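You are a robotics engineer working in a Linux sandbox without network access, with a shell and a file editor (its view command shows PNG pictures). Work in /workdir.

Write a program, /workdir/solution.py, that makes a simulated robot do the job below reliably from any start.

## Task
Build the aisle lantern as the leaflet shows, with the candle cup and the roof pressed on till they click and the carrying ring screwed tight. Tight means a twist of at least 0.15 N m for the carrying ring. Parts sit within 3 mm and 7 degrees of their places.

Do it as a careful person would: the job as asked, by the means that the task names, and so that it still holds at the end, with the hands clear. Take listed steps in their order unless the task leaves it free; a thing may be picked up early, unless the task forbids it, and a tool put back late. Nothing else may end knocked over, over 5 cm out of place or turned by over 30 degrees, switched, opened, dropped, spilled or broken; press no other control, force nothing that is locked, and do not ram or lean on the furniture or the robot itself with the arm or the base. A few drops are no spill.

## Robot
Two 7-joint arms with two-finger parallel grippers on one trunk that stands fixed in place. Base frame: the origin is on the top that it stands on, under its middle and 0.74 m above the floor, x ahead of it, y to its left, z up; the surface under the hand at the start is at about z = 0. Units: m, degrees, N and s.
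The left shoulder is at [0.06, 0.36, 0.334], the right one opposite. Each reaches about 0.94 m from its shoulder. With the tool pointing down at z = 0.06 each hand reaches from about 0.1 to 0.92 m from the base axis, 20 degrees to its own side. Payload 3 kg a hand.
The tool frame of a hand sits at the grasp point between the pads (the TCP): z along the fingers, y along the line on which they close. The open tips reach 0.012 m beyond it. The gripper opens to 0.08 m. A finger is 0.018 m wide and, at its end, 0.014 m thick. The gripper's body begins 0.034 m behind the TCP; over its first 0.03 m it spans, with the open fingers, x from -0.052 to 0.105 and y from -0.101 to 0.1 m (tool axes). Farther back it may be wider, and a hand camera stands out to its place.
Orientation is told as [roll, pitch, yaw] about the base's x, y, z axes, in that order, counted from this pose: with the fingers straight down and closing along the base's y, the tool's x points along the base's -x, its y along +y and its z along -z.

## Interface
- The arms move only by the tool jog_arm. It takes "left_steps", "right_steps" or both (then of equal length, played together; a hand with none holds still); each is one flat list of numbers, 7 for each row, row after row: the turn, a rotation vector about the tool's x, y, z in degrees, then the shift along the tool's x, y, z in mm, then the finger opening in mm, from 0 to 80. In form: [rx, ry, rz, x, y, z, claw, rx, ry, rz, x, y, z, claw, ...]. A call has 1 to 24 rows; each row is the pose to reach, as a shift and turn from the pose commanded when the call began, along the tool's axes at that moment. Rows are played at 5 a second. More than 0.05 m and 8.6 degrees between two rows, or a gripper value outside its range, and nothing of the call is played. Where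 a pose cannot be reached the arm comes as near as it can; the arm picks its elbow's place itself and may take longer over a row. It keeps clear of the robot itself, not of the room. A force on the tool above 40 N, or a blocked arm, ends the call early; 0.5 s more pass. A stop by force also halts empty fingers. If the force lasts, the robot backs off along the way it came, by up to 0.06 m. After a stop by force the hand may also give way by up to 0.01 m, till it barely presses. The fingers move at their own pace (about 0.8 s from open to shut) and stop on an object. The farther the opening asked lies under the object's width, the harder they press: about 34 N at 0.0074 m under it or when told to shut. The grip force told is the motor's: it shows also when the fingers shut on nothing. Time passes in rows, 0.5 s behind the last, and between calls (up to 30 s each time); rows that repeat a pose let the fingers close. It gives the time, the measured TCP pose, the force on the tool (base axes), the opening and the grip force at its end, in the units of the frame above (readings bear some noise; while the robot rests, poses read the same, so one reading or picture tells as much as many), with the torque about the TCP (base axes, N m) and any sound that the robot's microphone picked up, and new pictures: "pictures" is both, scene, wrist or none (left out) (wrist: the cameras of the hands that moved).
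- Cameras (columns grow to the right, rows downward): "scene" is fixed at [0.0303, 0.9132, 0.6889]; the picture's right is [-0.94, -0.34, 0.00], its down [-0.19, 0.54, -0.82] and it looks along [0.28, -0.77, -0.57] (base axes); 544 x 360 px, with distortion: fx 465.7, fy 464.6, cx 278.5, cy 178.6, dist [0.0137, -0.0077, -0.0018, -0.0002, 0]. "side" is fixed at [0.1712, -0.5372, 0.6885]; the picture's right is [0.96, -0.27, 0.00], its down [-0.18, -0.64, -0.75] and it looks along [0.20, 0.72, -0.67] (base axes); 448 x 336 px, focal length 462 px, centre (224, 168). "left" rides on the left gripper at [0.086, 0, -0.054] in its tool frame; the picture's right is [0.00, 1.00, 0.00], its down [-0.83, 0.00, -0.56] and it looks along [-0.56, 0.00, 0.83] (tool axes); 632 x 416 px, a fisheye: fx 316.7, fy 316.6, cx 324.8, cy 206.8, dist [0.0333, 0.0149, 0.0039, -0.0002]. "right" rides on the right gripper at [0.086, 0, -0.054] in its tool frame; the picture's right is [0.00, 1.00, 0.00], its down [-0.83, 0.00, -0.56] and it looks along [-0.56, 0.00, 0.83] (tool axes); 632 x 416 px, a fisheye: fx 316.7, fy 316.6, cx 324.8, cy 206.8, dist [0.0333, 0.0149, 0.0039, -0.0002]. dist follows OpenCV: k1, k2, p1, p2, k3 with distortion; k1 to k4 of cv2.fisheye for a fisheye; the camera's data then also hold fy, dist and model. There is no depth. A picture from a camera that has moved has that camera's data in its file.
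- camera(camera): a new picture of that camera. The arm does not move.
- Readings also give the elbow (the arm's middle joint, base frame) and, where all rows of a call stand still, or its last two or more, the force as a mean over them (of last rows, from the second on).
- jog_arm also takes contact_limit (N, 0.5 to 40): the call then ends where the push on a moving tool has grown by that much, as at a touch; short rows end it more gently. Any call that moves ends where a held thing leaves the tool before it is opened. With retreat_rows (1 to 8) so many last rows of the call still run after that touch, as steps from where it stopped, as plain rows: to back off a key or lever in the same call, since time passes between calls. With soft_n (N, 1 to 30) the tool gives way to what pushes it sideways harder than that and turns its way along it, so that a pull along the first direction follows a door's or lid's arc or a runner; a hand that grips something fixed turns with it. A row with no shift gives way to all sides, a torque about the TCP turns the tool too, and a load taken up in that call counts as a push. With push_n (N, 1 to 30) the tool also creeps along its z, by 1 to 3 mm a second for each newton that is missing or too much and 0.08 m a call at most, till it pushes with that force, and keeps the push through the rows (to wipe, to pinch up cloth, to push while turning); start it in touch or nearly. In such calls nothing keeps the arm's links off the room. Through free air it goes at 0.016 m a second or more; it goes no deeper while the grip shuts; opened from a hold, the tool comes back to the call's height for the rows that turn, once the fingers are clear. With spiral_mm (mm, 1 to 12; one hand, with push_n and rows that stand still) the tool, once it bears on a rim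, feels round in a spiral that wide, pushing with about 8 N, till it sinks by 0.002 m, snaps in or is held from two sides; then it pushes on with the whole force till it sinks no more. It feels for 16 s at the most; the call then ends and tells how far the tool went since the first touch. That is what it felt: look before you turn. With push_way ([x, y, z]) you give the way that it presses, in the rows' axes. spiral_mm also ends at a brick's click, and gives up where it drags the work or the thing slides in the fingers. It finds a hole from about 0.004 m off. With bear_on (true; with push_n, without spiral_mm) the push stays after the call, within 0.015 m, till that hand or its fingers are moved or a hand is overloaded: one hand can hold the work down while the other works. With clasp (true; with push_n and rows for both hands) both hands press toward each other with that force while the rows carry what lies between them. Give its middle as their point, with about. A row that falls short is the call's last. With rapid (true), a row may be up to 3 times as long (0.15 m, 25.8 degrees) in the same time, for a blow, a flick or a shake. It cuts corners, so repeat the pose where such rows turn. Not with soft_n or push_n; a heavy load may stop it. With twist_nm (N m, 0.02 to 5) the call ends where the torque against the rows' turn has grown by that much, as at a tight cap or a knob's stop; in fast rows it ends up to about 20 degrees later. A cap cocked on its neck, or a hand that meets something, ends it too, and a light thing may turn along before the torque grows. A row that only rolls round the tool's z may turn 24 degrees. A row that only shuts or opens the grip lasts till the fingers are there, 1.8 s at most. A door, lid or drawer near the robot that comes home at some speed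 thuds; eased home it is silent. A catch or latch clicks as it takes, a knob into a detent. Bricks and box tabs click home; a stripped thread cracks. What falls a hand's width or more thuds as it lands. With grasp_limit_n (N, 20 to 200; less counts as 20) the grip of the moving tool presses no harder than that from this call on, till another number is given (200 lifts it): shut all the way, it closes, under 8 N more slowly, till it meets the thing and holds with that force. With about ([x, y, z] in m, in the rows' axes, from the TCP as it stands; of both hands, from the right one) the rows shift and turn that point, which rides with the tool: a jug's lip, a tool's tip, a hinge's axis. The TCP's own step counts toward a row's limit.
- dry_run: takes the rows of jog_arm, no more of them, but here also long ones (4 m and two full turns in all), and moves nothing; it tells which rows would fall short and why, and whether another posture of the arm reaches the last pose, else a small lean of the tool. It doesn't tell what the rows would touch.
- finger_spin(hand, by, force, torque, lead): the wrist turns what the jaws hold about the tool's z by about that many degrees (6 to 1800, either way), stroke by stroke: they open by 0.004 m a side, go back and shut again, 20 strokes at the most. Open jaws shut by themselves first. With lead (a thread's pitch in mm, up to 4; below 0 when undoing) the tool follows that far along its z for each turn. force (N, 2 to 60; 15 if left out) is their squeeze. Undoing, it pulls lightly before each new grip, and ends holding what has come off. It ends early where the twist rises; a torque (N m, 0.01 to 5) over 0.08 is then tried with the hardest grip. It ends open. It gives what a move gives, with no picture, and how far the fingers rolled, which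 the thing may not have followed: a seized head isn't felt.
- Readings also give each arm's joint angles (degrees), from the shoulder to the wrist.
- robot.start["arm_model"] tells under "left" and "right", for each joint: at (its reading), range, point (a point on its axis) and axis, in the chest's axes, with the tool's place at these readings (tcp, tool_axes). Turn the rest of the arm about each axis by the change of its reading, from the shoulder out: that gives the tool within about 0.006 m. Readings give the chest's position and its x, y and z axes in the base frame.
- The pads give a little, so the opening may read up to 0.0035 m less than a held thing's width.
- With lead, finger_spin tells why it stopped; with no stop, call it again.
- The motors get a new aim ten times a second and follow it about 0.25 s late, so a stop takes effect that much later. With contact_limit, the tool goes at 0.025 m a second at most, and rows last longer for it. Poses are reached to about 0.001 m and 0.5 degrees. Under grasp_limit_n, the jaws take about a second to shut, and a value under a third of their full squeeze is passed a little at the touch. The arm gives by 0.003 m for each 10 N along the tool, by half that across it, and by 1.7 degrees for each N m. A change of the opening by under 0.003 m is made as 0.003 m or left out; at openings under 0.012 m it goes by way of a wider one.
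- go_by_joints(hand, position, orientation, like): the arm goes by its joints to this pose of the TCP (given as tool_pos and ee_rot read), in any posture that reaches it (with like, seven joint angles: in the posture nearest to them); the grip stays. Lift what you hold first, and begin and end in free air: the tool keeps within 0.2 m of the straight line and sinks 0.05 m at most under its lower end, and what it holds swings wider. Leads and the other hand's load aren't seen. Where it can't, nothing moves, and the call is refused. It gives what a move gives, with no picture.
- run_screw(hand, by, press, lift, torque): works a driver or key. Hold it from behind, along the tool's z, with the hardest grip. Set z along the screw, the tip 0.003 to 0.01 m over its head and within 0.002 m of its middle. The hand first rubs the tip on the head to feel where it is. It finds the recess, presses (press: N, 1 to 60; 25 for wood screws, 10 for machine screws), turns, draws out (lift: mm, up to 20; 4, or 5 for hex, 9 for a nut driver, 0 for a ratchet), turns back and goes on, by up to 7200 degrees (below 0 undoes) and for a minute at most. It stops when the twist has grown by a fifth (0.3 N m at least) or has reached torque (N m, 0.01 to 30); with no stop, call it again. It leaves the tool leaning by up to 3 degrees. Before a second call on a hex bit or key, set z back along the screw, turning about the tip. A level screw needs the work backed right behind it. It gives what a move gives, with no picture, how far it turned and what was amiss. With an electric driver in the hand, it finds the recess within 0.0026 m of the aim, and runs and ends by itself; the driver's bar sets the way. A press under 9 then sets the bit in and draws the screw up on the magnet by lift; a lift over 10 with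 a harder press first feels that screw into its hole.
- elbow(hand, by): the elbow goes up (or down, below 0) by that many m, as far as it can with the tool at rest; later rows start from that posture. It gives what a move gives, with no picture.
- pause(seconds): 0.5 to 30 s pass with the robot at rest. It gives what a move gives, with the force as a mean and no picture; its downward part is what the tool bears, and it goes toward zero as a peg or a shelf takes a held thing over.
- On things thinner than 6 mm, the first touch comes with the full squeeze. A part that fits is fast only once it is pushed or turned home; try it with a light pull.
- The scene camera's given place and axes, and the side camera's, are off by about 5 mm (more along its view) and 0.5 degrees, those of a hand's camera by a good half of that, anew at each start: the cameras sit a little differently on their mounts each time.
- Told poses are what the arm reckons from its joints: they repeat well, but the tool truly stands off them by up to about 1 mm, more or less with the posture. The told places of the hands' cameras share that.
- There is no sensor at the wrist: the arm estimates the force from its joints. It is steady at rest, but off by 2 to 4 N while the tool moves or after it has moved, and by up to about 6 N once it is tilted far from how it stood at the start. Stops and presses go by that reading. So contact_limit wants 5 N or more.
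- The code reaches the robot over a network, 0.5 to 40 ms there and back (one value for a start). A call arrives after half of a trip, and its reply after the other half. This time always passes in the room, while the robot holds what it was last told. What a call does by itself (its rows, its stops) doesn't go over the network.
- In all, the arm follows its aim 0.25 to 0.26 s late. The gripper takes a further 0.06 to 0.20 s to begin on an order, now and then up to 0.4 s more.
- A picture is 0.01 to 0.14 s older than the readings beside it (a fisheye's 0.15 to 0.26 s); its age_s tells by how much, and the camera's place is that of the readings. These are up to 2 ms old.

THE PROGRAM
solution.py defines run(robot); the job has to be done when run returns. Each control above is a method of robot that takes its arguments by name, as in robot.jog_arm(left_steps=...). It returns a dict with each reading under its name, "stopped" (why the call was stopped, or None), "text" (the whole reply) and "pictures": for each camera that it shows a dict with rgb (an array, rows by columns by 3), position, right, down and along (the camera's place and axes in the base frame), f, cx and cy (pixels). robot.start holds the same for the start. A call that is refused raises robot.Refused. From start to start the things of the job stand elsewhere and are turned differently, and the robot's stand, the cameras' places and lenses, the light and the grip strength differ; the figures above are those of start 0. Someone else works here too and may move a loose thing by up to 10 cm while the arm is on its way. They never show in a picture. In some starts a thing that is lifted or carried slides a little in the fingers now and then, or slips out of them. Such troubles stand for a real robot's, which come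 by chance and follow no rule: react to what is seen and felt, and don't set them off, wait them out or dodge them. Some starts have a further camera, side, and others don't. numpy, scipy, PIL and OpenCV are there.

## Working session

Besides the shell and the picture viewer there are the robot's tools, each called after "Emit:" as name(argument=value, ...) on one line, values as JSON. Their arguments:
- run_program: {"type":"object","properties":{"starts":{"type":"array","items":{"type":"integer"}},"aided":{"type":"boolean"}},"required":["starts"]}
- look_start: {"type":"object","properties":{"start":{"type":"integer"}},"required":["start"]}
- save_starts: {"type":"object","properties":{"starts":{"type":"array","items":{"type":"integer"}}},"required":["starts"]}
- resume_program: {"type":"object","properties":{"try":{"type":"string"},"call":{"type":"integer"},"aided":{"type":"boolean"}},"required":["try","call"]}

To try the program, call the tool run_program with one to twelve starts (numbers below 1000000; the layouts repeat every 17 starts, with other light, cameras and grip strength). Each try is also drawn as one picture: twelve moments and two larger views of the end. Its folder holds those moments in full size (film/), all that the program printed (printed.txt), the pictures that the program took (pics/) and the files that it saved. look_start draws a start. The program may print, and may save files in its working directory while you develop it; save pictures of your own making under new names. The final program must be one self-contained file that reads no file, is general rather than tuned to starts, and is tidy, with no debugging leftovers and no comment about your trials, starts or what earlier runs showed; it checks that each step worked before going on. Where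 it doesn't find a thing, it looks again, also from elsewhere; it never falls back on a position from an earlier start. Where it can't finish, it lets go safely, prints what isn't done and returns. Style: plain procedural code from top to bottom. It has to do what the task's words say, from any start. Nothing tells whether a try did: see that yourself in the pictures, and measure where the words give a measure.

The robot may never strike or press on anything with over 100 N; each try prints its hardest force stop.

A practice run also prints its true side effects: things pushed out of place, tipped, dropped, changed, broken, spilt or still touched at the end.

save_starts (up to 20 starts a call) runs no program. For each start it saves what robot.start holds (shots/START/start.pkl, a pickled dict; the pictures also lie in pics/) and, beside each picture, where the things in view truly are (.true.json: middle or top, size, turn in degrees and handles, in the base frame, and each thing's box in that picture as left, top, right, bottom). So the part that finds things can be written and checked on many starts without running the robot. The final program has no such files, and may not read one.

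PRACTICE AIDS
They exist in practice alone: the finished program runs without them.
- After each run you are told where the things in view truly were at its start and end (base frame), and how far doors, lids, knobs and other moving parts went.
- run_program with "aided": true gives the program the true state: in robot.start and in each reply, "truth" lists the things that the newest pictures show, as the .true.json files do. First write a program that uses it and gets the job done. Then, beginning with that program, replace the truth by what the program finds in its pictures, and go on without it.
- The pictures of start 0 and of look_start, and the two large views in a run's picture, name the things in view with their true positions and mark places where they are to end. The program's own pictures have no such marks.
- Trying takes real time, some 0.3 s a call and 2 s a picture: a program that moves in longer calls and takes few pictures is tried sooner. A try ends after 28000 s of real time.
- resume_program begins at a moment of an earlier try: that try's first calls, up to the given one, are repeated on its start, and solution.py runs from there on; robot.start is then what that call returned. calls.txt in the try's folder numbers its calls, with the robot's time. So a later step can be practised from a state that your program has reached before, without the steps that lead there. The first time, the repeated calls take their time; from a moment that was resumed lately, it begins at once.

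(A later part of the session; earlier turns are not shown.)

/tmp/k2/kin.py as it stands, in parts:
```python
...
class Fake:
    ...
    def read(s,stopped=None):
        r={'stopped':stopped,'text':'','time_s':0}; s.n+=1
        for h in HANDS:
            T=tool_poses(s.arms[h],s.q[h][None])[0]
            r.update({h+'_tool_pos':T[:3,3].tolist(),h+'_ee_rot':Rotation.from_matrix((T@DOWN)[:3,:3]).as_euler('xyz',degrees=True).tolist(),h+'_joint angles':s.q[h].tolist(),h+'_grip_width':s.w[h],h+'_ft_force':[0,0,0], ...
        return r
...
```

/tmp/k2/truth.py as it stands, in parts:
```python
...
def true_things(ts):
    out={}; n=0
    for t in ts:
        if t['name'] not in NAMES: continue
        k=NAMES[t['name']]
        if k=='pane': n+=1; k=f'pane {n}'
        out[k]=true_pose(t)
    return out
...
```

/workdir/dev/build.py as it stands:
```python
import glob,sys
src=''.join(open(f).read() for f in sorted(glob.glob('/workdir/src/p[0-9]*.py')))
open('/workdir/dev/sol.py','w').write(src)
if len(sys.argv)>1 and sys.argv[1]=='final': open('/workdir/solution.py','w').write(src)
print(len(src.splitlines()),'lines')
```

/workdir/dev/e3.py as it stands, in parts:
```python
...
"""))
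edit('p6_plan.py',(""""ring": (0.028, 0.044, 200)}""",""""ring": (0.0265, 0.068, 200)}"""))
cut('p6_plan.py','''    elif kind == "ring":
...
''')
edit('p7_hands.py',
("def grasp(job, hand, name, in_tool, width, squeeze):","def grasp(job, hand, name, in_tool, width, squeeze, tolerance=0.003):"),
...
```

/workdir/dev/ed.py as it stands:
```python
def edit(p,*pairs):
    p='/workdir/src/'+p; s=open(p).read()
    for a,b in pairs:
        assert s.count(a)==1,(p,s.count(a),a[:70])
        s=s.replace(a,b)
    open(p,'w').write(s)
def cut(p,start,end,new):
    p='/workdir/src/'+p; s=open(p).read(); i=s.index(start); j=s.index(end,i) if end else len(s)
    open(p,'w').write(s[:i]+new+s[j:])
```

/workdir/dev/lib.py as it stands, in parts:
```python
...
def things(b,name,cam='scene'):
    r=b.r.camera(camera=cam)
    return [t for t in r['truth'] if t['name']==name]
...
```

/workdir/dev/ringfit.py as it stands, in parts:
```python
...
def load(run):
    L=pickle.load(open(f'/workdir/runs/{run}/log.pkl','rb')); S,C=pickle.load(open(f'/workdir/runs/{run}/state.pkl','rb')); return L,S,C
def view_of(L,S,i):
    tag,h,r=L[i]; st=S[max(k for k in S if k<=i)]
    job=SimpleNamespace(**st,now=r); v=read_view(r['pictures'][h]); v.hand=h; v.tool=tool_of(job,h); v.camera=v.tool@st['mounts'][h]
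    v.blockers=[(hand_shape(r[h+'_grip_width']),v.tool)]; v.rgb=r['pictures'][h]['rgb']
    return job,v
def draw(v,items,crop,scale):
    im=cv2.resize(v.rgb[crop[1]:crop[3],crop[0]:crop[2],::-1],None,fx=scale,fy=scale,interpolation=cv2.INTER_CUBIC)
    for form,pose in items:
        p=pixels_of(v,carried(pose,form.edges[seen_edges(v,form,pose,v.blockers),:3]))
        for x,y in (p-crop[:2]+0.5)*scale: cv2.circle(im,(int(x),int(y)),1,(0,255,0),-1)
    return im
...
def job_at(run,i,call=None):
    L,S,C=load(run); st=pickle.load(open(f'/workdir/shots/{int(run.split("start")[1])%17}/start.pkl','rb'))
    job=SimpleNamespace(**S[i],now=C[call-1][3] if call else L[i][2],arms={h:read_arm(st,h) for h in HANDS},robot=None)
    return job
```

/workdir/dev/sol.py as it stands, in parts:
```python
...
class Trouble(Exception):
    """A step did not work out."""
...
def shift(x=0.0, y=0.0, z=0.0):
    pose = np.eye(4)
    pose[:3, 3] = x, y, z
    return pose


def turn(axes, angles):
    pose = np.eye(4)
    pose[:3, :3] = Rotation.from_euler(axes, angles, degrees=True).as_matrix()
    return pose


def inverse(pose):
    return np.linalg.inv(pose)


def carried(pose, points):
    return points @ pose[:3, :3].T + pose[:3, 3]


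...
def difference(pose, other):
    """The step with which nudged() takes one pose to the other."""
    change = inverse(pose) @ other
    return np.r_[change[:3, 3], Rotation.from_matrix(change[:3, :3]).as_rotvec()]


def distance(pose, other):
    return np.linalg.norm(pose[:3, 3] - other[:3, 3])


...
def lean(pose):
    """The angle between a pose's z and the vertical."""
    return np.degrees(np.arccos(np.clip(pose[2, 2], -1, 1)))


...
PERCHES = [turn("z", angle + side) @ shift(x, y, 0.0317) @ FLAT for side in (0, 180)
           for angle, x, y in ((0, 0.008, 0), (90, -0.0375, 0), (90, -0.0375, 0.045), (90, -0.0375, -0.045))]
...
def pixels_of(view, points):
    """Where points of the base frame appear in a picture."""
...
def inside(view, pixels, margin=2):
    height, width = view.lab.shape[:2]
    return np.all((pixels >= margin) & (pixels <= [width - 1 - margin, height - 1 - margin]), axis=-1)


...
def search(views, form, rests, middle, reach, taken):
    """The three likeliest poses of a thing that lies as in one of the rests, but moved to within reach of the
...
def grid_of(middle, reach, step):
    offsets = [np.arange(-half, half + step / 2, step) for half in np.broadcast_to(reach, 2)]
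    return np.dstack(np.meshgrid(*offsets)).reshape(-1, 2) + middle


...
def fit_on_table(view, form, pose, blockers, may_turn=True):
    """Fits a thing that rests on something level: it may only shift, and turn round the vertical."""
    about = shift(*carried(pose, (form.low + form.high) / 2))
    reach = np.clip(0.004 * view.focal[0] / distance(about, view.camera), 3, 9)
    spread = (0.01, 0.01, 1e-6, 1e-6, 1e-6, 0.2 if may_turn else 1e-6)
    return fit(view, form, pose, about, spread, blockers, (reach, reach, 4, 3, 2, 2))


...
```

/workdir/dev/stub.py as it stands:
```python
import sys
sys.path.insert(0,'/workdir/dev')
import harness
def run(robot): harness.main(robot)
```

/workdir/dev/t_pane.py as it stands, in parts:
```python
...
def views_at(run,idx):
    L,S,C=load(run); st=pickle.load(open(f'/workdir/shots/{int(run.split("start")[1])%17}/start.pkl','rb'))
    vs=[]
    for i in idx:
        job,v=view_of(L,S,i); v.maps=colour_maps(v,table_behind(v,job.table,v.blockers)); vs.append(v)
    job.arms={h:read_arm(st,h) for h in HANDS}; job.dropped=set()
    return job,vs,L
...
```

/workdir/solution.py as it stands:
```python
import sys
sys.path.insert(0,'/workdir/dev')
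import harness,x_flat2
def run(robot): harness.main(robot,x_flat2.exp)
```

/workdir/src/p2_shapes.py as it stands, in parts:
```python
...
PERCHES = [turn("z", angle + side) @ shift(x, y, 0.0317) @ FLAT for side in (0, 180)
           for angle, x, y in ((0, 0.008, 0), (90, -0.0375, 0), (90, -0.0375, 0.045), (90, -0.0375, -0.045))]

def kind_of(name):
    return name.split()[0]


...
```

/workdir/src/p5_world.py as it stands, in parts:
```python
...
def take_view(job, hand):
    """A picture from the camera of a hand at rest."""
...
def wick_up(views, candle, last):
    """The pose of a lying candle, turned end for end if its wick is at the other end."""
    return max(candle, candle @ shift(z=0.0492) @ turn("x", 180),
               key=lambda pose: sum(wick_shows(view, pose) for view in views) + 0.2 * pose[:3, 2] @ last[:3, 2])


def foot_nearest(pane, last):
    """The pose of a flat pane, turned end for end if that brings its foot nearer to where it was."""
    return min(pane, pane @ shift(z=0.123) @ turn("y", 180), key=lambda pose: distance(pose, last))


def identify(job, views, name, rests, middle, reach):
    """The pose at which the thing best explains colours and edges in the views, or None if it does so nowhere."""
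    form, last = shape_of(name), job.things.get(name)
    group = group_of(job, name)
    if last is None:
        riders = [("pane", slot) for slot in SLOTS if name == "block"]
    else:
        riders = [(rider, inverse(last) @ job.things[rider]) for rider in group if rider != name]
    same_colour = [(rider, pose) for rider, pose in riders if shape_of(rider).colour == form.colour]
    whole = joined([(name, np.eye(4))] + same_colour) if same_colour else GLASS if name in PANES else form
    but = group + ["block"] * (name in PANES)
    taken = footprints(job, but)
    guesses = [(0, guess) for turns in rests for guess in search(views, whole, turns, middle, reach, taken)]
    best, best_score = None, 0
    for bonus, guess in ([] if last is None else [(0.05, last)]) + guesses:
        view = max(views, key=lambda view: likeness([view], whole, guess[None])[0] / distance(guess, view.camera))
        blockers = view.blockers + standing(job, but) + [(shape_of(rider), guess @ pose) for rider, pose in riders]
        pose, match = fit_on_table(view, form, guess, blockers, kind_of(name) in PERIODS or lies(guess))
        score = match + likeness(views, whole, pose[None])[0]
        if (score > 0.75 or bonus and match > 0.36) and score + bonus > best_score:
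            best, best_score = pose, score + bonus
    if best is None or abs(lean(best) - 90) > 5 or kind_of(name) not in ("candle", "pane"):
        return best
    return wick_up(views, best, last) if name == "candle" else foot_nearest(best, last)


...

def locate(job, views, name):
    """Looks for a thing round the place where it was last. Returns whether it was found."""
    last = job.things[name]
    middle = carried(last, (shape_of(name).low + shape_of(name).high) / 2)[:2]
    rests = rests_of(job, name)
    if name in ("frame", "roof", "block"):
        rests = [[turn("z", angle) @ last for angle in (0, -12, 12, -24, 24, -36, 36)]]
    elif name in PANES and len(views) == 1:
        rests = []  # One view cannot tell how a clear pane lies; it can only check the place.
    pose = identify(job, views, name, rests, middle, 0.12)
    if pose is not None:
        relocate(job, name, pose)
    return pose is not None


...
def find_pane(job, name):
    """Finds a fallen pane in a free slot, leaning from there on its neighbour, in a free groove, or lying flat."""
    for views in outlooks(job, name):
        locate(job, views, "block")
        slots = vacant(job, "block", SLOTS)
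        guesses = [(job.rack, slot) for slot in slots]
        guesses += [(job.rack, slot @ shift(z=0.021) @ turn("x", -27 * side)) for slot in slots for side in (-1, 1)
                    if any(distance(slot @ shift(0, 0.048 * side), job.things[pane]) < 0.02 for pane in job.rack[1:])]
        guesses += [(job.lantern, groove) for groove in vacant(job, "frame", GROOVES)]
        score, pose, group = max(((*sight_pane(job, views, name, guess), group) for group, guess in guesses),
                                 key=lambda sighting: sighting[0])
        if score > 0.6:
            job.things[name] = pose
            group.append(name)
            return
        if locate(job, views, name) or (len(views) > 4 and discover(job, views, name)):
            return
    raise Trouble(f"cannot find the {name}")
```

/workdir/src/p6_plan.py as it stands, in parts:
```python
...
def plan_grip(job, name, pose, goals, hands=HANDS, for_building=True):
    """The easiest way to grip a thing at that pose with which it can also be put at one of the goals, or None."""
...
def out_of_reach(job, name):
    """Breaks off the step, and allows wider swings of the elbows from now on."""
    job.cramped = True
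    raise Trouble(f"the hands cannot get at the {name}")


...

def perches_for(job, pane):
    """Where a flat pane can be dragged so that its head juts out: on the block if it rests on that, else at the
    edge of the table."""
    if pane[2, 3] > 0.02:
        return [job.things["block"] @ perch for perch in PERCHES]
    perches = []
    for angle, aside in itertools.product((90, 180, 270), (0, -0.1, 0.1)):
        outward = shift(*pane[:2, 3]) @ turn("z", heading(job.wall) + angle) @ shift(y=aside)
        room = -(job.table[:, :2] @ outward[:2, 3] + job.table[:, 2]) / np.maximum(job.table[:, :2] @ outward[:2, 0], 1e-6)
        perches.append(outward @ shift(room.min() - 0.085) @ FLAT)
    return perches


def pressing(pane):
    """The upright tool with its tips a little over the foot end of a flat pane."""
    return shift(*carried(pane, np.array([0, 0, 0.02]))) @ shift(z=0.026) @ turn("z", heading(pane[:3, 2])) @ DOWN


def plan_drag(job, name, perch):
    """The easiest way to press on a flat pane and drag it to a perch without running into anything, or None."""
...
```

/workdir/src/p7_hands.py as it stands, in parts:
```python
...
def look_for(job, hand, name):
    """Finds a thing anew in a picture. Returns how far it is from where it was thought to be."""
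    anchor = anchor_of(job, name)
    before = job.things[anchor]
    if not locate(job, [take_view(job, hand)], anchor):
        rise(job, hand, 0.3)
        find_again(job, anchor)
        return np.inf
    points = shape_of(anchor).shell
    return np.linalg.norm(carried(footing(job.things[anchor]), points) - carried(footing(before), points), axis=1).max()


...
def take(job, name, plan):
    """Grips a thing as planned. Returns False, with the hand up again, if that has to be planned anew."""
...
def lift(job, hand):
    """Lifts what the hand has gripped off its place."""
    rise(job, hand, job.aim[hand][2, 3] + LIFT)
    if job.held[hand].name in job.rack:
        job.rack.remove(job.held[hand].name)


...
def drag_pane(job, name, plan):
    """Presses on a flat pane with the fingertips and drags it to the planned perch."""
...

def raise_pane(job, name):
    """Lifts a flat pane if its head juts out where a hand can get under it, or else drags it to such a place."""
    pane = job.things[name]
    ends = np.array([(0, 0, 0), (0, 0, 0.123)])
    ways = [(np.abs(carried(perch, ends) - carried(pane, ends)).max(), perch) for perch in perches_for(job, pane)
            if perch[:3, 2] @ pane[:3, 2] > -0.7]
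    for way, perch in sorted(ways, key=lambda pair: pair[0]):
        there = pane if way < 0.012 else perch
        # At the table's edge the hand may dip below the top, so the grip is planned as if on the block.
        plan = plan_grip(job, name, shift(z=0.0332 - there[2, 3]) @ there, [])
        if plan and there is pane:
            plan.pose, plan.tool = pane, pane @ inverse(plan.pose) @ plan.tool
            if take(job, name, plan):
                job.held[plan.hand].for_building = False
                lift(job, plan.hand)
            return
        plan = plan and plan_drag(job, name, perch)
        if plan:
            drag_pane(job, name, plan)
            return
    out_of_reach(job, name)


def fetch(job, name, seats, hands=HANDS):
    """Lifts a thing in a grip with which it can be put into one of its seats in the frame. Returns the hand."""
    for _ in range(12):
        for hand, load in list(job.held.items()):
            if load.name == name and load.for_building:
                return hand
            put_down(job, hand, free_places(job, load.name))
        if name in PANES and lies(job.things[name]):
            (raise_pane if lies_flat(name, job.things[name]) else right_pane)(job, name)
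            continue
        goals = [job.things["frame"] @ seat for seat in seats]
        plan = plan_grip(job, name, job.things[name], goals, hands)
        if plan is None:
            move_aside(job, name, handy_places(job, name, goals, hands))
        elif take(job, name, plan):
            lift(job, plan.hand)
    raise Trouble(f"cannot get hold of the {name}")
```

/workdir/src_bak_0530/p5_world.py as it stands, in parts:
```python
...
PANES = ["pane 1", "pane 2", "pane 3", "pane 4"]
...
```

```bash
cd /workdir/dev; cat > /tmp/e.py <<'EOF'
from ed import *
edit('p5_world.py',
('''def locate(job, views, name):
    """Looks for a thing round the place where it was last. Returns whether it was found."""
''','''def locate(job, views, name, round_about=True):
    """Looks for a thing at the place where it was last, and round about. Returns whether it was found."""
'''),
('''    elif name in PANES and len(views) == 1:
        rests = []  # One view cannot tell how a clear pane lies; it can only check the place.
    pose = identify(job, views, name, rests, middle, 0.12)
''','''    pose = identify(job, views, name, rests if round_about else [], middle, 0.12)
'''),
('''        locate(job, views, "block")
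        slots =''','''        if not locate(job, views, "block", round_about=False):
            locate(job, views, "block")
        slots ='''))
edit('p7_hands.py',
('''    if not locate(job, [take_view(job, hand)], anchor):
''','''    # One view cannot tell how a clear pane lies; it can only check its place.
    if not locate(job, [take_view(job, hand)], anchor, round_about=anchor not in PANES):
'''))
EOF
PYTHONPATH=. python3 /tmp/e.py; python3 build.py; cat t_flat.py | head -30; cat ringfit.py | head -40
```

```text
2094 lines
from ringfit import *
from t_pane import views_at
import time
def true_flat(L,i):
    for l in L[i::-1][:4]:
        for t in l[2].get('truth') or []:
            if t['name']=='lantern pane' and t['tilt']>40: return shift(*t['centre'])@turn('z',t['yaw'])@turn('x',t['tilt'])@shift(z=-0.0615)
def test(run,idx,off=(0.04,0.03)):
    job,views,L=views_at(run,idx); T=true_flat(L,idx[-1])
    name=[p for p in PANES if p not in job.lantern][0]
    for p in PANES:
        if p in job.rack: job.rack.remove(p)
    job.things[name]=shift(*T[:2,3],0.1)@shift(*off); t0=time.time()
    b=job.things['block']; rb=locate(job,views,'block'); db=difference(b,job.things['block']); job.things['block']=b
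    r=locate(job,views,name); P=job.things[name]; ends=np.array([(0,0,0),(0,0,0.123)])
    view=views[0]; bl=view.blockers+standing(job,[name])
    print(run,idx,r,'lean',round(lean(P)),round(lean(T)),'z',round(P[2,3],3),np.round((carried(P,ends)-carried(T,ends))*1000).ravel(),'like',np.round(likeness(views,GLASS,P[None]),2),'match',[round(fit_on_table(v,SHAPES['pane'],P,v.blockers)[1],2) for v in views],'block',rb,np.round(db[:2]*1000,1),f'{time.time()-t0:.1f}s')
if __name__=='__main__':
  for run,groups in (('030_start0',[range(28,32),[32],[33],[34],range(35,39)]),('030_start1',[range(25,29),[29],[31],range(32,36)]),('030_start13',[range(28,32),[32],[34],range(35,39),[39],[40],[41]]),('030_start5',[range(25,29),[29],[31],range(32,36),[36],[37],[38]])):
    for g in groups: test(run,list(g))
import sys,pickle,numpy as np,cv2
import sol,truth
from sol import *
def load(run):
    L=pickle.load(open(f'/workdir/runs/{run}/log.pkl','rb')); S,C=pickle.load(open(f'/workdir/runs/{run}/state.pkl','rb')); return L,S,C
def view_of(L,S,i):
    tag,h,r=L[i]; st=S[max(k for k in S if k<=i)]
    job=SimpleNamespace(**st,now=r); v=read_view(r['pictures'][h]); v.hand=h; v.tool=tool_of(job,h); v.camera=v.tool@st['mounts'][h]
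    v.blockers=[(hand_shape(r[h+'_grip_width']),v.tool)]; v.rgb=r['pictures'][h]['rgb']
    return job,v
def draw(v,items,crop,scale):
    im=cv2.resize(v.rgb[crop[1]:crop[3],crop[0]:crop[2],::-1],None,fx=scale,fy=scale,interpolation=cv2.INTER_CUBIC)
    for form,pose in items:
        p=pixels_of(v,carried(pose,form.edges[seen_edges(v,form,pose,v.blockers),:3]))
        for x,y in (p-crop[:2]+0.5)*scale: cv2.circle(im,(int(x),int(y)),1,(0,255,0),-1)
    return im
if __name__=='__main__':
    ims=[]
    for run,i in (('024_start19',73),('024_start22',66),('024_start31',58)):
        L,S,C=load(run); job,v=view_of(L,S,i); pose=v.tool@job.held[v.hand].in_tool
        c=pixels_of(v,carried(pose,np.array([0,0,0.022]))).astype(int); crop=np.r_[c-[55,70],c+[55,70]]
        ims.append(np.vstack([draw(v,[],crop,4),draw(v,[(SHAPES['ring'],pose)],crop,4)]))
    cv2.imwrite('/workdir/view/s.png',np.hstack(ims))
def job_at(run,i,call=None):
    L,S,C=load(run); st=pickle.load(open(f'/workdir/shots/{int(run.split("start")[1])%17}/start.pkl','rb'))
    job=SimpleNamespace(**S[i],now=C[call-1][3] if call else L[i][2],arms={h:read_arm(st,h) for h in HANDS},robot=None)
    return job
```

```bash
cd /workdir/dev; export OMP_NUM_THREADS=1; grep -n "def views_at" -A10 t_pane.py; cat > /tmp/t.py <<'EOF'
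from t_flat import *
for run in ('032_start13','032_start0'):
    L,S,C=load(run)
    tags=[l[0] for l in L]
    i0=[i for i in range(1,len(L)) if tags[i]=='' and tags[i-1]=='drag'][0]
    job,views,L=views_at(run,list(range(i0,i0+4)))
    b=job.things['block']; T=truth.true_things(L[i0][2]['truth']).get('block')
    for ra in (False,True):
        job.things['block']=b
        print(run,i0,ra,locate(job,views,'block',ra),np.round(difference(b,job.things['block'])[:2]*1000,1),[round(fit_on_table(v,SHAPES['block'],b,v.blockers)[1],2) for v in views])
EOF
PYTHONPATH=. python3 /tmp/t.py
```

```text
2:def views_at(run,idx):
3-    L,S,C=load(run); st=pickle.load(open(f'/workdir/shots/{int(run.split("start")[1])%17}/start.pkl','rb'))
4-    vs=[]
5-    for i in idx:
6-        job,v=view_of(L,S,i); v.maps=colour_maps(v,table_behind(v,job.table,v.blockers)); vs.append(v)
7-    job.arms={h:read_arm(st,h) for h in HANDS}; job.dropped=set()
8-    return job,vs,L
9-if __name__=='__main__':
10-  for run,idx,name in (('025_start37',range(22,26),'pane 2'),('025_start44',range(20,24),'pane 1'),('025_start48',range(14,18),'pane 1'),('025_start43',range(26,30),'pane 4'),('025_start36',range(31,35),'pane 1'),('025_start45',range(36,40),'pane 2')):
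11-    job,views,L=views_at(run,idx)
12-    if name in job.rack: job.rack.remove(name)Traceback (most recent call last):
  File "/tmp/t.py", line 1, in <module>
    from t_flat import *
  File "/workdir/dev/t_flat.py", line 1, in <module>
    from ringfit import *
  File "/workdir/dev/ringfit.py", line 1, in <module>
    import sys,pickle,numpy as np,cv2
ModuleNotFoundError: No module named 'cv2'
```

```bash
cd /workdir/dev; export OMP_NUM_THREADS=1; cp /tmp/t.py t_tmp.py; python3 t_tmp.py
```

```text
032_start13 34 False True [ 0.3 -0.7] [np.float64(0.58), np.float64(0.79), np.float64(0.58), np.float64(0.75)]
032_start13 34 True True [70.3 -0.3] [np.float64(0.58), np.float64(0.79), np.float64(0.58), np.float64(0.75)]
032_start0 35 False True [0.4 0.2] [np.float64(0.82), np.float64(0.69), np.float64(0.72), np.float64(0.63)]
032_start0 35 True True [79.1  0. ] [np.float64(0.82), np.float64(0.69), np.float64(0.72), np.float64(0.63)]
```

```bash
cd /workdir/dev; export OMP_NUM_THREADS=1; cat > t_tmp.py <<'EOF'
from t_flat import *
L,S,C=load('032_start21'); tags=[l[0] for l in L]
idx=[i for i in range(len(L)) if tags[i]=='take pane 2']
print(idx)
job,v=view_of(L,S,idx[2]); print(np.round(job.table,3)[job.table[:,1]<-0.7], job.wall)
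ims=[]
for i in (idx[2]-2,idx[2]):
    job,v=view_of(L,S,i); im=draw(v,[(SHAPES['pane'],job.things['pane 2'])],np.array([0,0,632,416]),1)
    g=grid_of((0.45,0),(0.75,1.0),0.002); d=(g@job.table[:,:2].T+job.table[:,2]).max(axis=1); e=g[np.abs(d)<0.001]
    p=pixels_of(v,np.c_[e,np.zeros(len(e))])
    for x,y in p[inside(v,p)]: cv2.circle(im,(int(x),int(y)),0,(255,0,0),-1)
    ims.append(im)
cv2.imwrite('../view/s.png',np.hstack(ims))
EOF
python3 t_tmp.py
```

```text
[15, 16, 67, 68, 73, 74, 79, 80, 85, 86, 91, 92, 97, 98]
[[-0.707 -0.707 -0.445]
 [ 0.707 -0.707 -0.962]
 [-0.243 -0.97  -0.578]
 [ 0.061 -0.998 -0.645]
 [-0.014 -1.    -0.609]
 [-0.    -1.    -0.615]] [0.99996192 0.00872654 0.         0.76946619]
```

View /workdir/view/s.png

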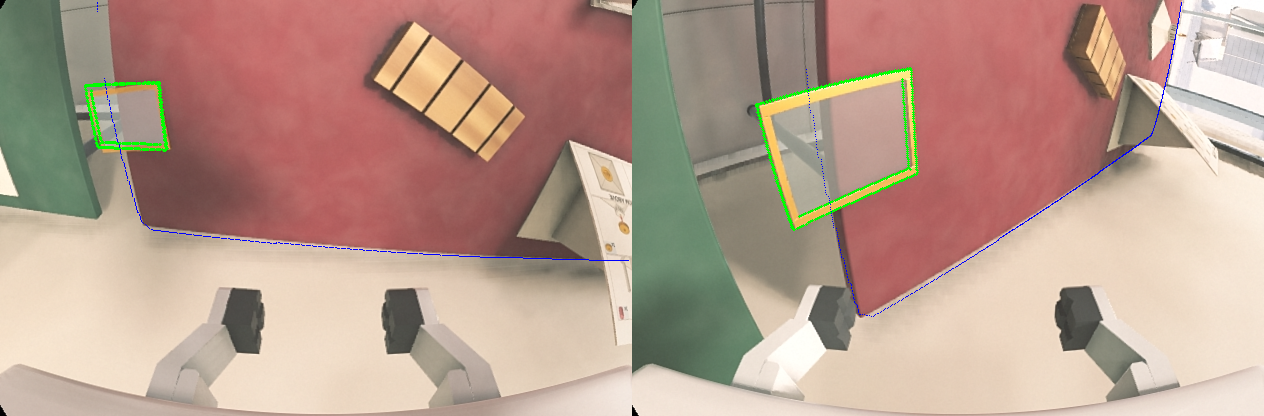

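```bash
cd /workdir/dev; cat > e_tmp.py <<'EOF'
from ed import *
cut('p6_plan.py','def perches_for','def pressing','')
cut('p7_hands.py','def raise_pane','def fetch','''def raise_pane(job, name):
    """Lifts a pane that lies on the block if its head juts out where a finger can get under it, or else drags it
    to such a perch."""
    pane = job.things[name]
    if pane[2, 3] < 0.02:
        raise Trouble(f"the {name} lies flat on the table, where no finger gets under it")
    ends = np.array([(0, 0, 0), (0, 0, 0.123)])
    ways = [(np.abs(carried(perch, ends) - carried(pane, ends)).max(), perch) for perch in job.things["block"] @ PERCHES
            if perch[:3, 2] @ pane[:3, 2] > -0.7]
    for way, perch in sorted(ways, key=lambda pair: pair[0]):
        plan = plan_grip(job, name, pane if way < 0.012 else perch, [])
        if plan and way < 0.012:
            if take(job, name, plan):
                job.held[plan.hand].for_building = False
                lift(job, plan.hand)
            return
        plan = plan and plan_drag(job, name, perch)
        if plan:
            drag_pane(job, name, plan)
            return
    out_of_reach(job, name)


''')
EOF
python3 e_tmp.py; python3 build.py; cat > t_tmp.py <<'EOF'
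from t_flat import *
run='031_start10'; L,S,C=load(run); job=job_at(run,max(S),len(C)); job.cramped=True
name=[p for p in PANES if p not in job.lantern][0]; pane=job.things[name]; B=job.things['block']
print(name,np.round(carried(inverse(B)@pane,np.array([(0,0,0),(0,0,0.123)]))*1000),{k:np.round(v[:3,3],2) for k,v in job.things.items()})
for i,perch in enumerate(B@PERCHES):
    p=plan_grip(job,name,perch,[]); print(i,round(perch[:3,2]@pane[:3,2],1),p and round(p.cost,1),bool(plan_drag(job,name,perch)))
EOF
python3 t_tmp.py; tail -5 ../runs/031_start10/trace.txt
```

```text
2081 lines
pane 3 [[  12.   -0.   33.]
 [-111.   -0.   33.]] {'leaflet': array([0.69, 0.09, 0.  ]), 'frame': array([0.22, 0.13, 0.  ]), 'roof': array([ 0.52,  0.39, -0.  ]), 'block': array([ 0.3 , -0.02, -0.  ]), 'hood': array([0.37, 0.21, 0.  ]), 'cup': array([0.47, 0.13, 0.  ]), 'ring': array([ 0.15, -0.07,  0.02]), 'candle': array([ 0.33,  0.43, -0.  ]), 'pane 1': array([0.25, 0.09, 0.02]), 'pane 2': array([0.25, 0.16, 0.02]), 'pane 3': array([ 0.32, -0.02,  0.03]), 'pane 4': array([ 0.37, -0.01,  0.01])}
0 -1.0 None False
1 0.0 None False
2 0.0 None False
3 0.0 None False
4 1.0 None False
5 -0.0 0.4 False
6 -0.0 0.4 False
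7 -0.0 0.4 False
pane 4: the hands cannot get at the pane 3
pane 4: the hands cannot get at the pane 3
pane 4: the hands cannot get at the pane 3
GAVE UP pane 4
END calls 164 pics 32 sim 297.6 real 506 cpu 65
```

Emit:
run_program(starts=[0,13,3,12,8,15], aided=true)

```text
start 0: the program ran to its end; ended at 516 s after 289 calls; force stops 0; side effects: none; picture: runs/033_start0/film.png
truly, at the start (base frame, m): lantern frame middle [0.179, 0.191, 0.072], turned -88.0 degrees; votive candle middle [0.295, 0.24, 0.026], turned 149.0 degrees; lantern pane middle [0.379, 0.02, 0.07], turned -6.0 degrees; lantern pane middle [0.374, -0.024, 0.07], turned -6.0 degrees; lantern pane middle [0.368, -0.075, 0.07], turned -6.0 degrees; lantern pane middle [0.363, -0.119, 0.07], turned -6.0 degrees; chimney hood middle [0.523, -0.002, 0.006], turned -123.0 degrees; candle cup middle [0.436, 0.133, 0.024], turned 61.0 degrees; lantern roof middle [0.338, 0.445, 0.046], turned -97.0 degrees; carrying ring middle [0.21, -0.006, 0.01], turned 56.0 degrees; leaflet middle [0.615, 0.392, 0.133], turned -86.0 degrees; pane block middle [0.371, -0.049, 0.016], turned -96.0 degrees
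truly, at the end (base frame, m): lantern frame middle [0.212, 0.132, 0.072], turned -88.0 degrees; votive candle middle [0.295, 0.24, 0.026], turned 149.0 degrees; lantern pane middle [0.211, 0.183, 0.08], turned 2.0 degrees; lantern pane middle [0.264, 0.133, 0.08], turned 92.0 degrees; lantern pane middle [0.214, 0.08, 0.08], turned 2.0 degrees; lantern pane middle [0.16, 0.13, 0.08], turned 92.0 degrees; chimney hood middle [0.523, -0.002, 0.006], turned -123.0 degrees; candle cup middle [0.436, 0.133, 0.024], turned 61.0 degrees; lantern roof middle [0.212, 0.132, 0.181], turned 2.0 degrees; carrying ring middle [0.21, -0.006, 0.01], turned 56.0 degrees; pane block middle [0.371, -0.049, 0.016], turned -96.0 degrees

start 13: the program ran to its end; ended at 411 s after 232 calls; force stops 0; side effects: none; picture: runs/033_start13/film.png
truly, at the start (base frame, m): lantern frame middle [0.181, 0.104, 0.072], turned 61.0 degrees; votive candle middle [0.358, 0.43, 0.026], turned -78.0 degrees; lantern pane middle [0.344, -0.021, 0.07], turned 21.0 degrees; lantern pane middle [0.36, -0.063, 0.07], turned 21.0 degrees; lantern pane middle [0.379, -0.111, 0.07], turned 21.0 degrees; lantern pane middle [0.395, -0.152, 0.07], turned 21.0 degrees; chimney hood middle [0.346, 0.211, 0.006], turned -119.0 degrees; candle cup middle [0.45, 0.266, 0.024], turned 114.0 degrees; lantern roof middle [0.235, 0.466, 0.046], turned 10.0 degrees; carrying ring middle [0.224, -0.077, 0.01], turned -130.0 degrees; leaflet middle [0.611, 0.491, 0.133], turned -94.0 degrees; pane block middle [0.37, -0.087, 0.016], turned -69.0 degrees
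truly, at the end (base frame, m): lantern frame middle [0.215, 0.124, 0.072], turned 60.0 degrees; votive candle middle [0.358, 0.43, 0.026], turned -78.0 degrees; lantern pane middle [0.19, 0.079, 0.08], turned -29.0 degrees; lantern pane middle [0.24, 0.169, 0.08], turned 151.0 degrees; lantern pane middle [0.17, 0.15, 0.08], turned 60.0 degrees; lantern pane middle [0.26, 0.098, 0.08], turned 60.0 degrees; chimney hood middle [0.346, 0.211, 0.006], turned -119.0 degrees; candle cup middle [0.45, 0.266, 0.024], turned 114.0 degrees; lantern roof middle [0.235, 0.466, 0.046], turned 10.0 degrees; carrying ring middle [0.224, -0.077, 0.01], turned -130.0 degrees; pane block middle [0.37, -0.087, 0.016], turned -69.0 degrees

start 3: the program ran to its end; ended at 676 s after 358 calls; force stops 0; side effects: lantern pane is still touched; picture: runs/033_start3/film.png
truly, at the start (base frame, m): lantern frame middle [0.238, -0.099, 0.072], turned -174.0 degrees; votive candle middle [0.474, 0.051, 0.026], turned 34.0 degrees; lantern pane middle [0.552, -0.171, 0.07], turned -30.0 degrees; lantern pane middle [0.53, -0.21, 0.07], turned -30.0 degrees; lantern pane middle [0.504, -0.254, 0.07], turned -30.0 degrees; lantern pane middle [0.482, -0.293, 0.07], turned -30.0 degrees; chimney hood middle [0.334, -0.337, 0.006], turned 134.0 degrees; candle cup middle [0.21, 0.297, 0.024], turned 117.0 degrees; lantern roof middle [0.339, 0.158, 0.046], turned 113.0 degrees; carrying ring middle [0.259, -0.438, 0.01], turned 10.0 degrees; leaflet middle [0.629, 0.184, 0.133], turned -93.0 degrees; pane block middle [0.517, -0.232, 0.016], turned -120.0 degrees
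truly, at the end (base frame, m): lantern frame middle [0.238, -0.099, 0.072], turned -174.0 degrees; votive candle middle [0.474, 0.051, 0.026], turned 34.0 degrees; lantern pane middle [0.526, -0.183, 0.034], turned 58.0 degrees; lantern pane middle [0.233, -0.048, 0.08], turned 6.0 degrees; lantern pane middle [0.289, -0.094, 0.08], turned -84.0 degrees; lantern pane middle [0.244, -0.151, 0.08], turned 6.0 degrees; chimney hood middle [0.334, -0.337, 0.006], turned 134.0 degrees; candle cup middle [0.21, 0.297, 0.024], turned 117.0 degrees; lantern roof middle [0.339, 0.158, 0.046], turned 113.0 degrees; carrying ring middle [0.259, -0.438, 0.01], turned 10.0 degrees; pane block middle [0.517, -0.232, 0.016], turned -120.0 degrees; leaflet middle [0.629, 0.184, 0.133], turned -93.0 degrees

start 12: the program ran to its end; ended at 511 s after 267 calls; force stops 0; side effects: none; picture: runs/033_start12/film.png
truly, at the start (base frame, m): lantern frame middle [0.332, 0.133, 0.072], turned -9.0 degrees; votive candle middle [0.209, 0.204, 0.026], turned 94.0 degrees; lantern pane middle [0.305, 0.006, 0.07], turned -1.0 degrees; lantern pane middle [0.304, -0.038, 0.07], turned -1.0 degrees; lantern pane middle [0.303, -0.089, 0.07], turned -1.0 degrees; lantern pane middle [0.302, -0.134, 0.07], turned -1.0 degrees; chimney hood middle [0.48, 0.199, 0.006], turned -50.0 degrees; candle cup middle [0.214, 0.307, 0.024], turned 98.0 degrees; lantern roof middle [0.398, 0.35, 0.046], turned 145.0 degrees; carrying ring middle [0.145, 0.119, 0.01], turned 70.0 degrees; leaflet middle [0.651, 0.334, 0.133], turned -89.0 degrees; pane block middle [0.303, -0.064, 0.016], turned -91.0 degrees
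truly, at the end (base frame, m): lantern frame middle [0.332, 0.133, 0.072], turned -9.0 degrees; votive candle middle [0.209, 0.204, 0.026], turned 94.0 degrees; lantern pane middle [0.34, 0.184, 0.08], turned -9.0 degrees; lantern pane middle [0.323, 0.082, 0.08], turned -9.0 degrees; lantern pane middle [0.383, 0.125, 0.08], turned -99.0 degrees; lantern pane middle [0.281, 0.141, 0.08], turned 81.0 degrees; chimney hood middle [0.48, 0.199, 0.006], turned -50.0 degrees; candle cup middle [0.214, 0.307, 0.024], turned 98.0 degrees; lantern roof middle [0.398, 0.35, 0.046], turned 145.0 degrees; carrying ring middle [0.145, 0.119, 0.01], turned 70.0 degrees; pane block middle [0.303, -0.063, 0.016], turned -91.0 degrees

start 8: the program ran to its end; ended at 372 s after 203 calls; force stops 0; side effects: none; picture: runs/033_start8/film.png
truly, at the start (base frame, m): lantern frame middle [0.288, 0.005, 0.072], turned -102.0 degrees; votive candle middle [0.503, 0.137, 0.026], turned -175.0 degrees; lantern pane middle [0.457, -0.048, 0.07], turned -2.0 degrees; lantern pane middle [0.455, -0.093, 0.07], turned -2.0 degrees; lantern pane middle [0.453, -0.144, 0.07], turned -2.0 degrees; lantern pane middle [0.451, -0.189, 0.07], turned -2.0 degrees; chimney hood middle [0.285, -0.227, 0.006], turned -51.0 degrees; candle cup middle [0.312, 0.38, 0.024], turned 56.0 degrees; lantern roof middle [0.369, 0.262, 0.046], turned -82.0 degrees; carrying ring middle [0.236, 0.163, 0.01], turned -176.0 degrees; leaflet middle [0.641, 0.372, 0.133], turned -89.0 degrees; pane block middle [0.454, -0.118, 0.016], turned -92.0 degrees
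truly, at the end (base frame, m): lantern frame middle [0.288, 0.005, 0.072], turned -102.0 degrees; votive candle middle [0.503, 0.137, 0.026], turned -175.0 degrees; lantern pane middle [0.238, 0.016, 0.08], turned -102.0 degrees; lantern pane middle [0.299, 0.056, 0.08], turned -12.0 degrees; lantern pane middle [0.339, -0.006, 0.08], turned 78.0 degrees; lantern pane middle [0.278, -0.045, 0.08], turned -12.0 degrees; chimney hood middle [0.285, -0.227, 0.006], turned -51.0 degrees; candle cup middle [0.312, 0.38, 0.024], turned 56.0 degrees; lantern roof middle [0.369, 0.262, 0.046], turned -82.0 degrees; carrying ring middle [0.236, 0.163, 0.01], turned -176.0 degrees; pane block middle [0.454, -0.118, 0.016], turned -92.0 degrees

start 15: the program ran to its end; ended at 288 s after 150 calls; force stops 0; side effects: none; picture: runs/033_start15/film.png
truly, at the start (base frame, m): lantern frame middle [0.228, 0.106, 0.072], turned -159.0 degrees; votive candle middle [0.159, 0.243, 0.026], turned -155.0 degrees; lantern pane middle [0.386, 0.097, 0.07], turned 2.0 degrees; lantern pane middle [0.388, 0.053, 0.07], turned 2.0 degrees; lantern pane middle [0.391, 0.001, 0.07], turned 2.0 degrees; lantern pane middle [0.393, -0.043, 0.07], turned 2.0 degrees; chimney hood middle [0.381, -0.217, 0.006], turned 179.0 degrees; candle cup middle [0.29, 0.31, 0.024], turned -50.0 degrees; lantern roof middle [0.26, 0.488, 0.046], turned 19.0 degrees; carrying ring middle [0.467, -0.16, 0.01], turned 95.0 degrees; leaflet middle [0.636, 0.463, 0.133], turned -87.0 degrees; pane block middle [0.389, 0.027, 0.016], turned -88.0 degrees
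truly, at the end (base frame, m): lantern frame middle [0.228, 0.106, 0.072], turned -159.0 degrees; votive candle middle [0.159, 0.243, 0.026], turned -155.0 degrees; lantern pane middle [0.388, 0.027, 0.034], turned 2.0 degrees; lantern pane middle [0.209, 0.155, 0.08], turned 21.0 degrees; lantern pane middle [0.276, 0.125, 0.08], turned 111.0 degrees; lantern pane middle [0.247, 0.058, 0.08], turned 21.0 degrees; chimney hood middle [0.381, -0.217, 0.006], turned 179.0 degrees; candle cup middle [0.29, 0.31, 0.024], turned -50.0 degrees; lantern roof middle [0.26, 0.488, 0.046], turned 19.0 degrees; carrying ring middle [0.467, -0.16, 0.01], turned 95.0 degrees; pane block middle [0.389, 0.027, 0.016], turned -88.0 degrees
```

```bash
cd /workdir/runs; for s in 0 3 12 8 15; do echo "== $s"; grep -v "^  #\|posture off" 033_start$s/trace.txt | cut -c1-130 | grep -v "^take pane . .* True\| lower True\|has been dragged" | uniq -c| head -22; done
```

```text
== 0
      1 take frame right cost -0.1 lean 0 -> True 0.014 t 77.8
      1 slid frame
      1 pane 1: the pane 1 was dropped on purpose
      1 FOUND t 135 lean 106 ends in block [ -87.    3.   35. -205.    3.    2.] err [ 0. -0. -0. -1.  0. -0.]
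      1 FOUND t 318 lean 90 ends in block [ -14.   -2.   33. -137.    3.   33.] err [-0. -0. -1. -1. -0. -1.]
      1 scooped [1.0, 0.0, -2.1]
      1 put down
      1 take roof right cost 1.3 lean 18 -> True 0.0359 t 454.1
      1 put down
      1 take roof right cost 0.1 lean 0 -> True 0.0359 t 490.2
      1   [286 t512 roof] ['heard: snap']
      1  pushed 28 True [-2.0, -10.1, 26.6]
      1 slide [-0.06929947  0.0098784 ]
      1 Traceback (most recent call last):
      1   File "/workdir/dev/harness.py", line 78, in main
      1     try: (fn or sol.run)(spy)
      1          ~~~~~~~~~~~~~~~^^^^^
      1   File "/workdir/dev/x_flat2.py", line 42, in exp
      1     print('slide',d); sol.slide_frame(job,shift(*d)@F); print('slid to',np.round(difference(shift(*d)@F,job.things['frame']),3),jo
      1                       ~~~~~~~~~~~~~~~^^^^^^^^^^^^^^^^^
      1   File "/workdir/dev/harness.py", line 42, in g
      1     try: r=f(*a,**k)
== 3
      1 pane 4: the pane 4 was dropped on purpose
      1 FOUND t 247 lean 106 ends in block [ 92.   1.  36. 210.  -1.   2.] err [ -61. -101.    1.   60.  102.    1.]
      1 FOUND t 299 lean 90 ends in block [ 38. -36.  33.  79.  80.  33.] err [ 80. -92.  -1. -81.  93.  -1.]
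      1 FOUND t 348 lean 90 ends in block [ 39. -37.  33.  75.  81.  33.] err [ 83. -90.  -1. -85.  90.  -1.]
      1 FOUND t 397 lean 90 ends in block [ 41. -37.  33.  70.  83.  33.] err [ 89. -84.  -1. -91.  85.  -1.]
      1 FOUND t 446 lean 90 ends in block [ 41. -37.  33.  62.  85.  33.] err [ 95. -77.  -1. -95.  78.  -1.]
      1 FOUND t 496 lean 90 ends in block [ 42. -38.  33.  58.  84.  33.] err [ 98. -73.  -1. -98.  75.  -1.]
      1 scooped [0.0, 0.5, -2.7]
      1 pane 4: the pane 4 was not where the fingers sought it
      1 FOUND t 549 lean 90 ends in block [ 42. -54.  33.  56.  68.  33.] err [ 98. -73.  -1. -99.  74.  -1.]
      1 FOUND t 598 lean 90 ends in block [ 44. -43.  33.  51.  80.  33.] err [ 103.  -67.   -1. -103.   67.   -1.]
      1 scooped [-0.5, 0.9, -0.7]
      1 pane 4: the pane 4 was not where the fingers sought it
      1 FOUND t 651 lean 90 ends in block [ 43. -59.  33.  52.  63.  33.] err [ 102.  -68.   -1. -103.   69.   -1.]
      1 GAVE UP pane 4
      1 END calls 358 pics 79 sim 675.6 real 861 cpu 111
== 12
      1 pane 1: the pane 1 was dropped on purpose
      1 FOUND t 126 lean 106 ends in block [ -90.    2.   36. -209.    2.    2.] err [ 0. -0. -0. -1. -0. -0.]
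      1 FOUND t 326 lean 106 ends in block [ -89.   -1.   36. -207.   -1.    2.] err [-0. -0. -0.  1. -0. -0.]
      1 FOUND t 393 lean 90 ends in block [ -17.   -1.   33. -140.    6.   33.] err [ 0. -0. -1. -1.  0. -1.]
      1 scooped [1.5, -0.4, -1.2]
      1 put down
      1 END calls 267 pics 52 sim 511.3 real 732 cpu 67
== 8
      1 pane 1: the pane 1 was dropped on purpose
      1 FOUND t 114 lean 106 ends in block [ -91.    0.   36. -209.    0.    2.] err [-1. -0.  1. -2. -0.  1.]
      1 FOUND t 288 lean 90 ends in block [  -9.   -1.   33. -132.    0.   33.] err [ 0. -1. -1. -2. -1. -1.]
      1 scooped [0.0, 0.2, -2.7]
      1 put down
      1 END calls 203 pics 44 sim 372.0 real 543 cpu 54
== 15
      1 pane 4: the pane 4 was dropped on purpose
      1 FOUND t 241 lean 90 ends in block [ 61.   0.  33. -62.   1.  33.] err [-0. -0. -1. -0. -0. -1.]
      9 pane 4: the hands cannot get at the pane 4
      1 GAVE UP pane 4
      1 END calls 150 pics 29 sim 287.9 real 389 cpu 69
```

```bash
cd /workdir/dev; tail -4 ../runs/033_start0/trace.txt | cut -c1-150; cat > e_tmp.py <<'EOF'
from ed import *
edit('p2_shapes.py',('((0, 0.008, 0), (90, -0.0375, 0), (90, -0.0375, 0.045), (90, -0.0375, -0.045))','((0, 0.008, 0), (90, -0.03, 0), (90, -0.03, 0.045), (90, -0.03, -0.045))'))
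edit('p5_world.py',('''def foot_nearest(pane, last):
    """The pose of a flat pane, turned end for end if that brings its foot nearer to where it was."""
    return min(pane, pane @ shift(z=0.123) @ turn("y", 180), key=lambda pose: distance(pose, last))
''','''def both_ways(pane):
    """The pose of a pane, and its pose if the other end is taken for its foot."""
    return pane, pane @ shift(z=0.123) @ turn("y", 180)
'''),
('''    if best is None or abs(lean(best) - 90) > 5 or kind_of(name) not in ("candle", "pane"):
        return best
    return wick_up(views, best, last) if name == "candle" else foot_nearest(best, last)
''','''    return wick_up(views, best, last) if name == "candle" and best is not None and lean(best) > 85 else best
'''))
cut('p7_hands.py','def raise_pane','def fetch','''def raise_pane(job, name):
    """Lifts a pane that lies on the block if its head juts out where a finger can get under it, or else drags it
    to such a perch."""
    block, ends = job.things["block"], np.array([(0, 0, 0), (0, 0, 0.123)])
    panes = [pane for pane in both_ways(job.things[name])
             if pane[2, 3] > 0.02 and np.all(np.abs(difference(block, pane)[:2]) < (0.1, 0.065))]
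    ways = [(np.abs(carried(perch, ends) - carried(pane, ends)).max(), pane, perch)
            for pane, perch in itertools.product(panes, block @ PERCHES) if perch[:3, 2] @ pane[:3, 2] > -0.7]
    for way, pane, perch in sorted(ways, key=lambda entry: entry[0]):
        job.things[name] = pane
        plan = plan_grip(job, name, pane if way < 0.012 else perch, [])
        if plan and way < 0.012:
            if take(job, name, plan):
                job.held[plan.hand].for_building = False
                lift(job, plan.hand)
            return
        plan = plan and plan_drag(job, name, perch)
        if plan:
            drag_pane(job, name, plan)
            return
    out_of_reach(job, name)


''')
EOF
python3 e_tmp.py; python3 build.py;  cat > t_tmp.py <<'EOF'
from t_flat import *
sol.drag_pane=lambda job,name,plan:print('drag',np.round(carried(inverse(job.things['block'])@plan.perch,np.array([(0,0,0),(0,0,0.123)]))*1000).ravel(),plan.hand,plan.cost)
sol.take=lambda job,name,plan:print('take')
for run in ('031_start10','033_start15'):
    L,S,C=load(run); job=job_at(run,max(S),len(C)); job.cramped=False
    name=[p for p in PANES if p not in job.lantern][0]
    try: sol.raise_pane(job,name)
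    except Trouble as e: print(e)
EOF
python3 t_tmp.py
```

```text
  File "/workdir/dev/sol.py", line 1393, in out_of_reach
    raise Trouble(f"the hands cannot get at the {name}")
sol.Trouble: the hands cannot get at the frame
END calls 289 pics 58 sim 515.7 real 769 cpu 60
2079 lines
the hands cannot get at the pane 3
drag [ 45.  30.  33.  45. -93.  33.] left 0.03843250590976483
```

```bash
cd /workdir/dev; cp stub.py ../solution.py; cp -r ../src ../src_bak_0630; cat > verdict.py <<'EOF'
import sys,glob,re
for d in sorted(glob.glob(f'/workdir/runs/{sys.argv[1]}_start*'),key=lambda d:int(d.split('start')[-1])):
    f=glob.glob(d+'/trace.txt') or glob.glob(d+'/printed.txt'); L=open(f[0]).read().split('\n')
    ev=[l[:70] for l in L if re.match(r'(survey|frame|cup|candle|clearing|pane .|roof|hood|ring|screwing):|Not done|The lantern|Traceback|found again',l)]
    gl=[m.group(1)+m.group(2) for l in L for m in [re.search(r'look . (\w+).* moved (\d+)\.',l)] if m and int(m.group(2))>12]
    extra=[k+str(n) for k in ('put down','slid frame','lower False','-> False','refused','force on the tool passed') for n in [sum(k in l for l in L)] if n]
    end=[l for l in L if l.startswith('END')]; st=[l.split()[1:] for l in L if l.startswith(' stroke')][-1:]
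    print(d.split('start')[-1],list(dict.fromkeys(ev)),gl,extra,st,end[0].split()[6] if end else '')
EOF
```

```text
(no output)
```

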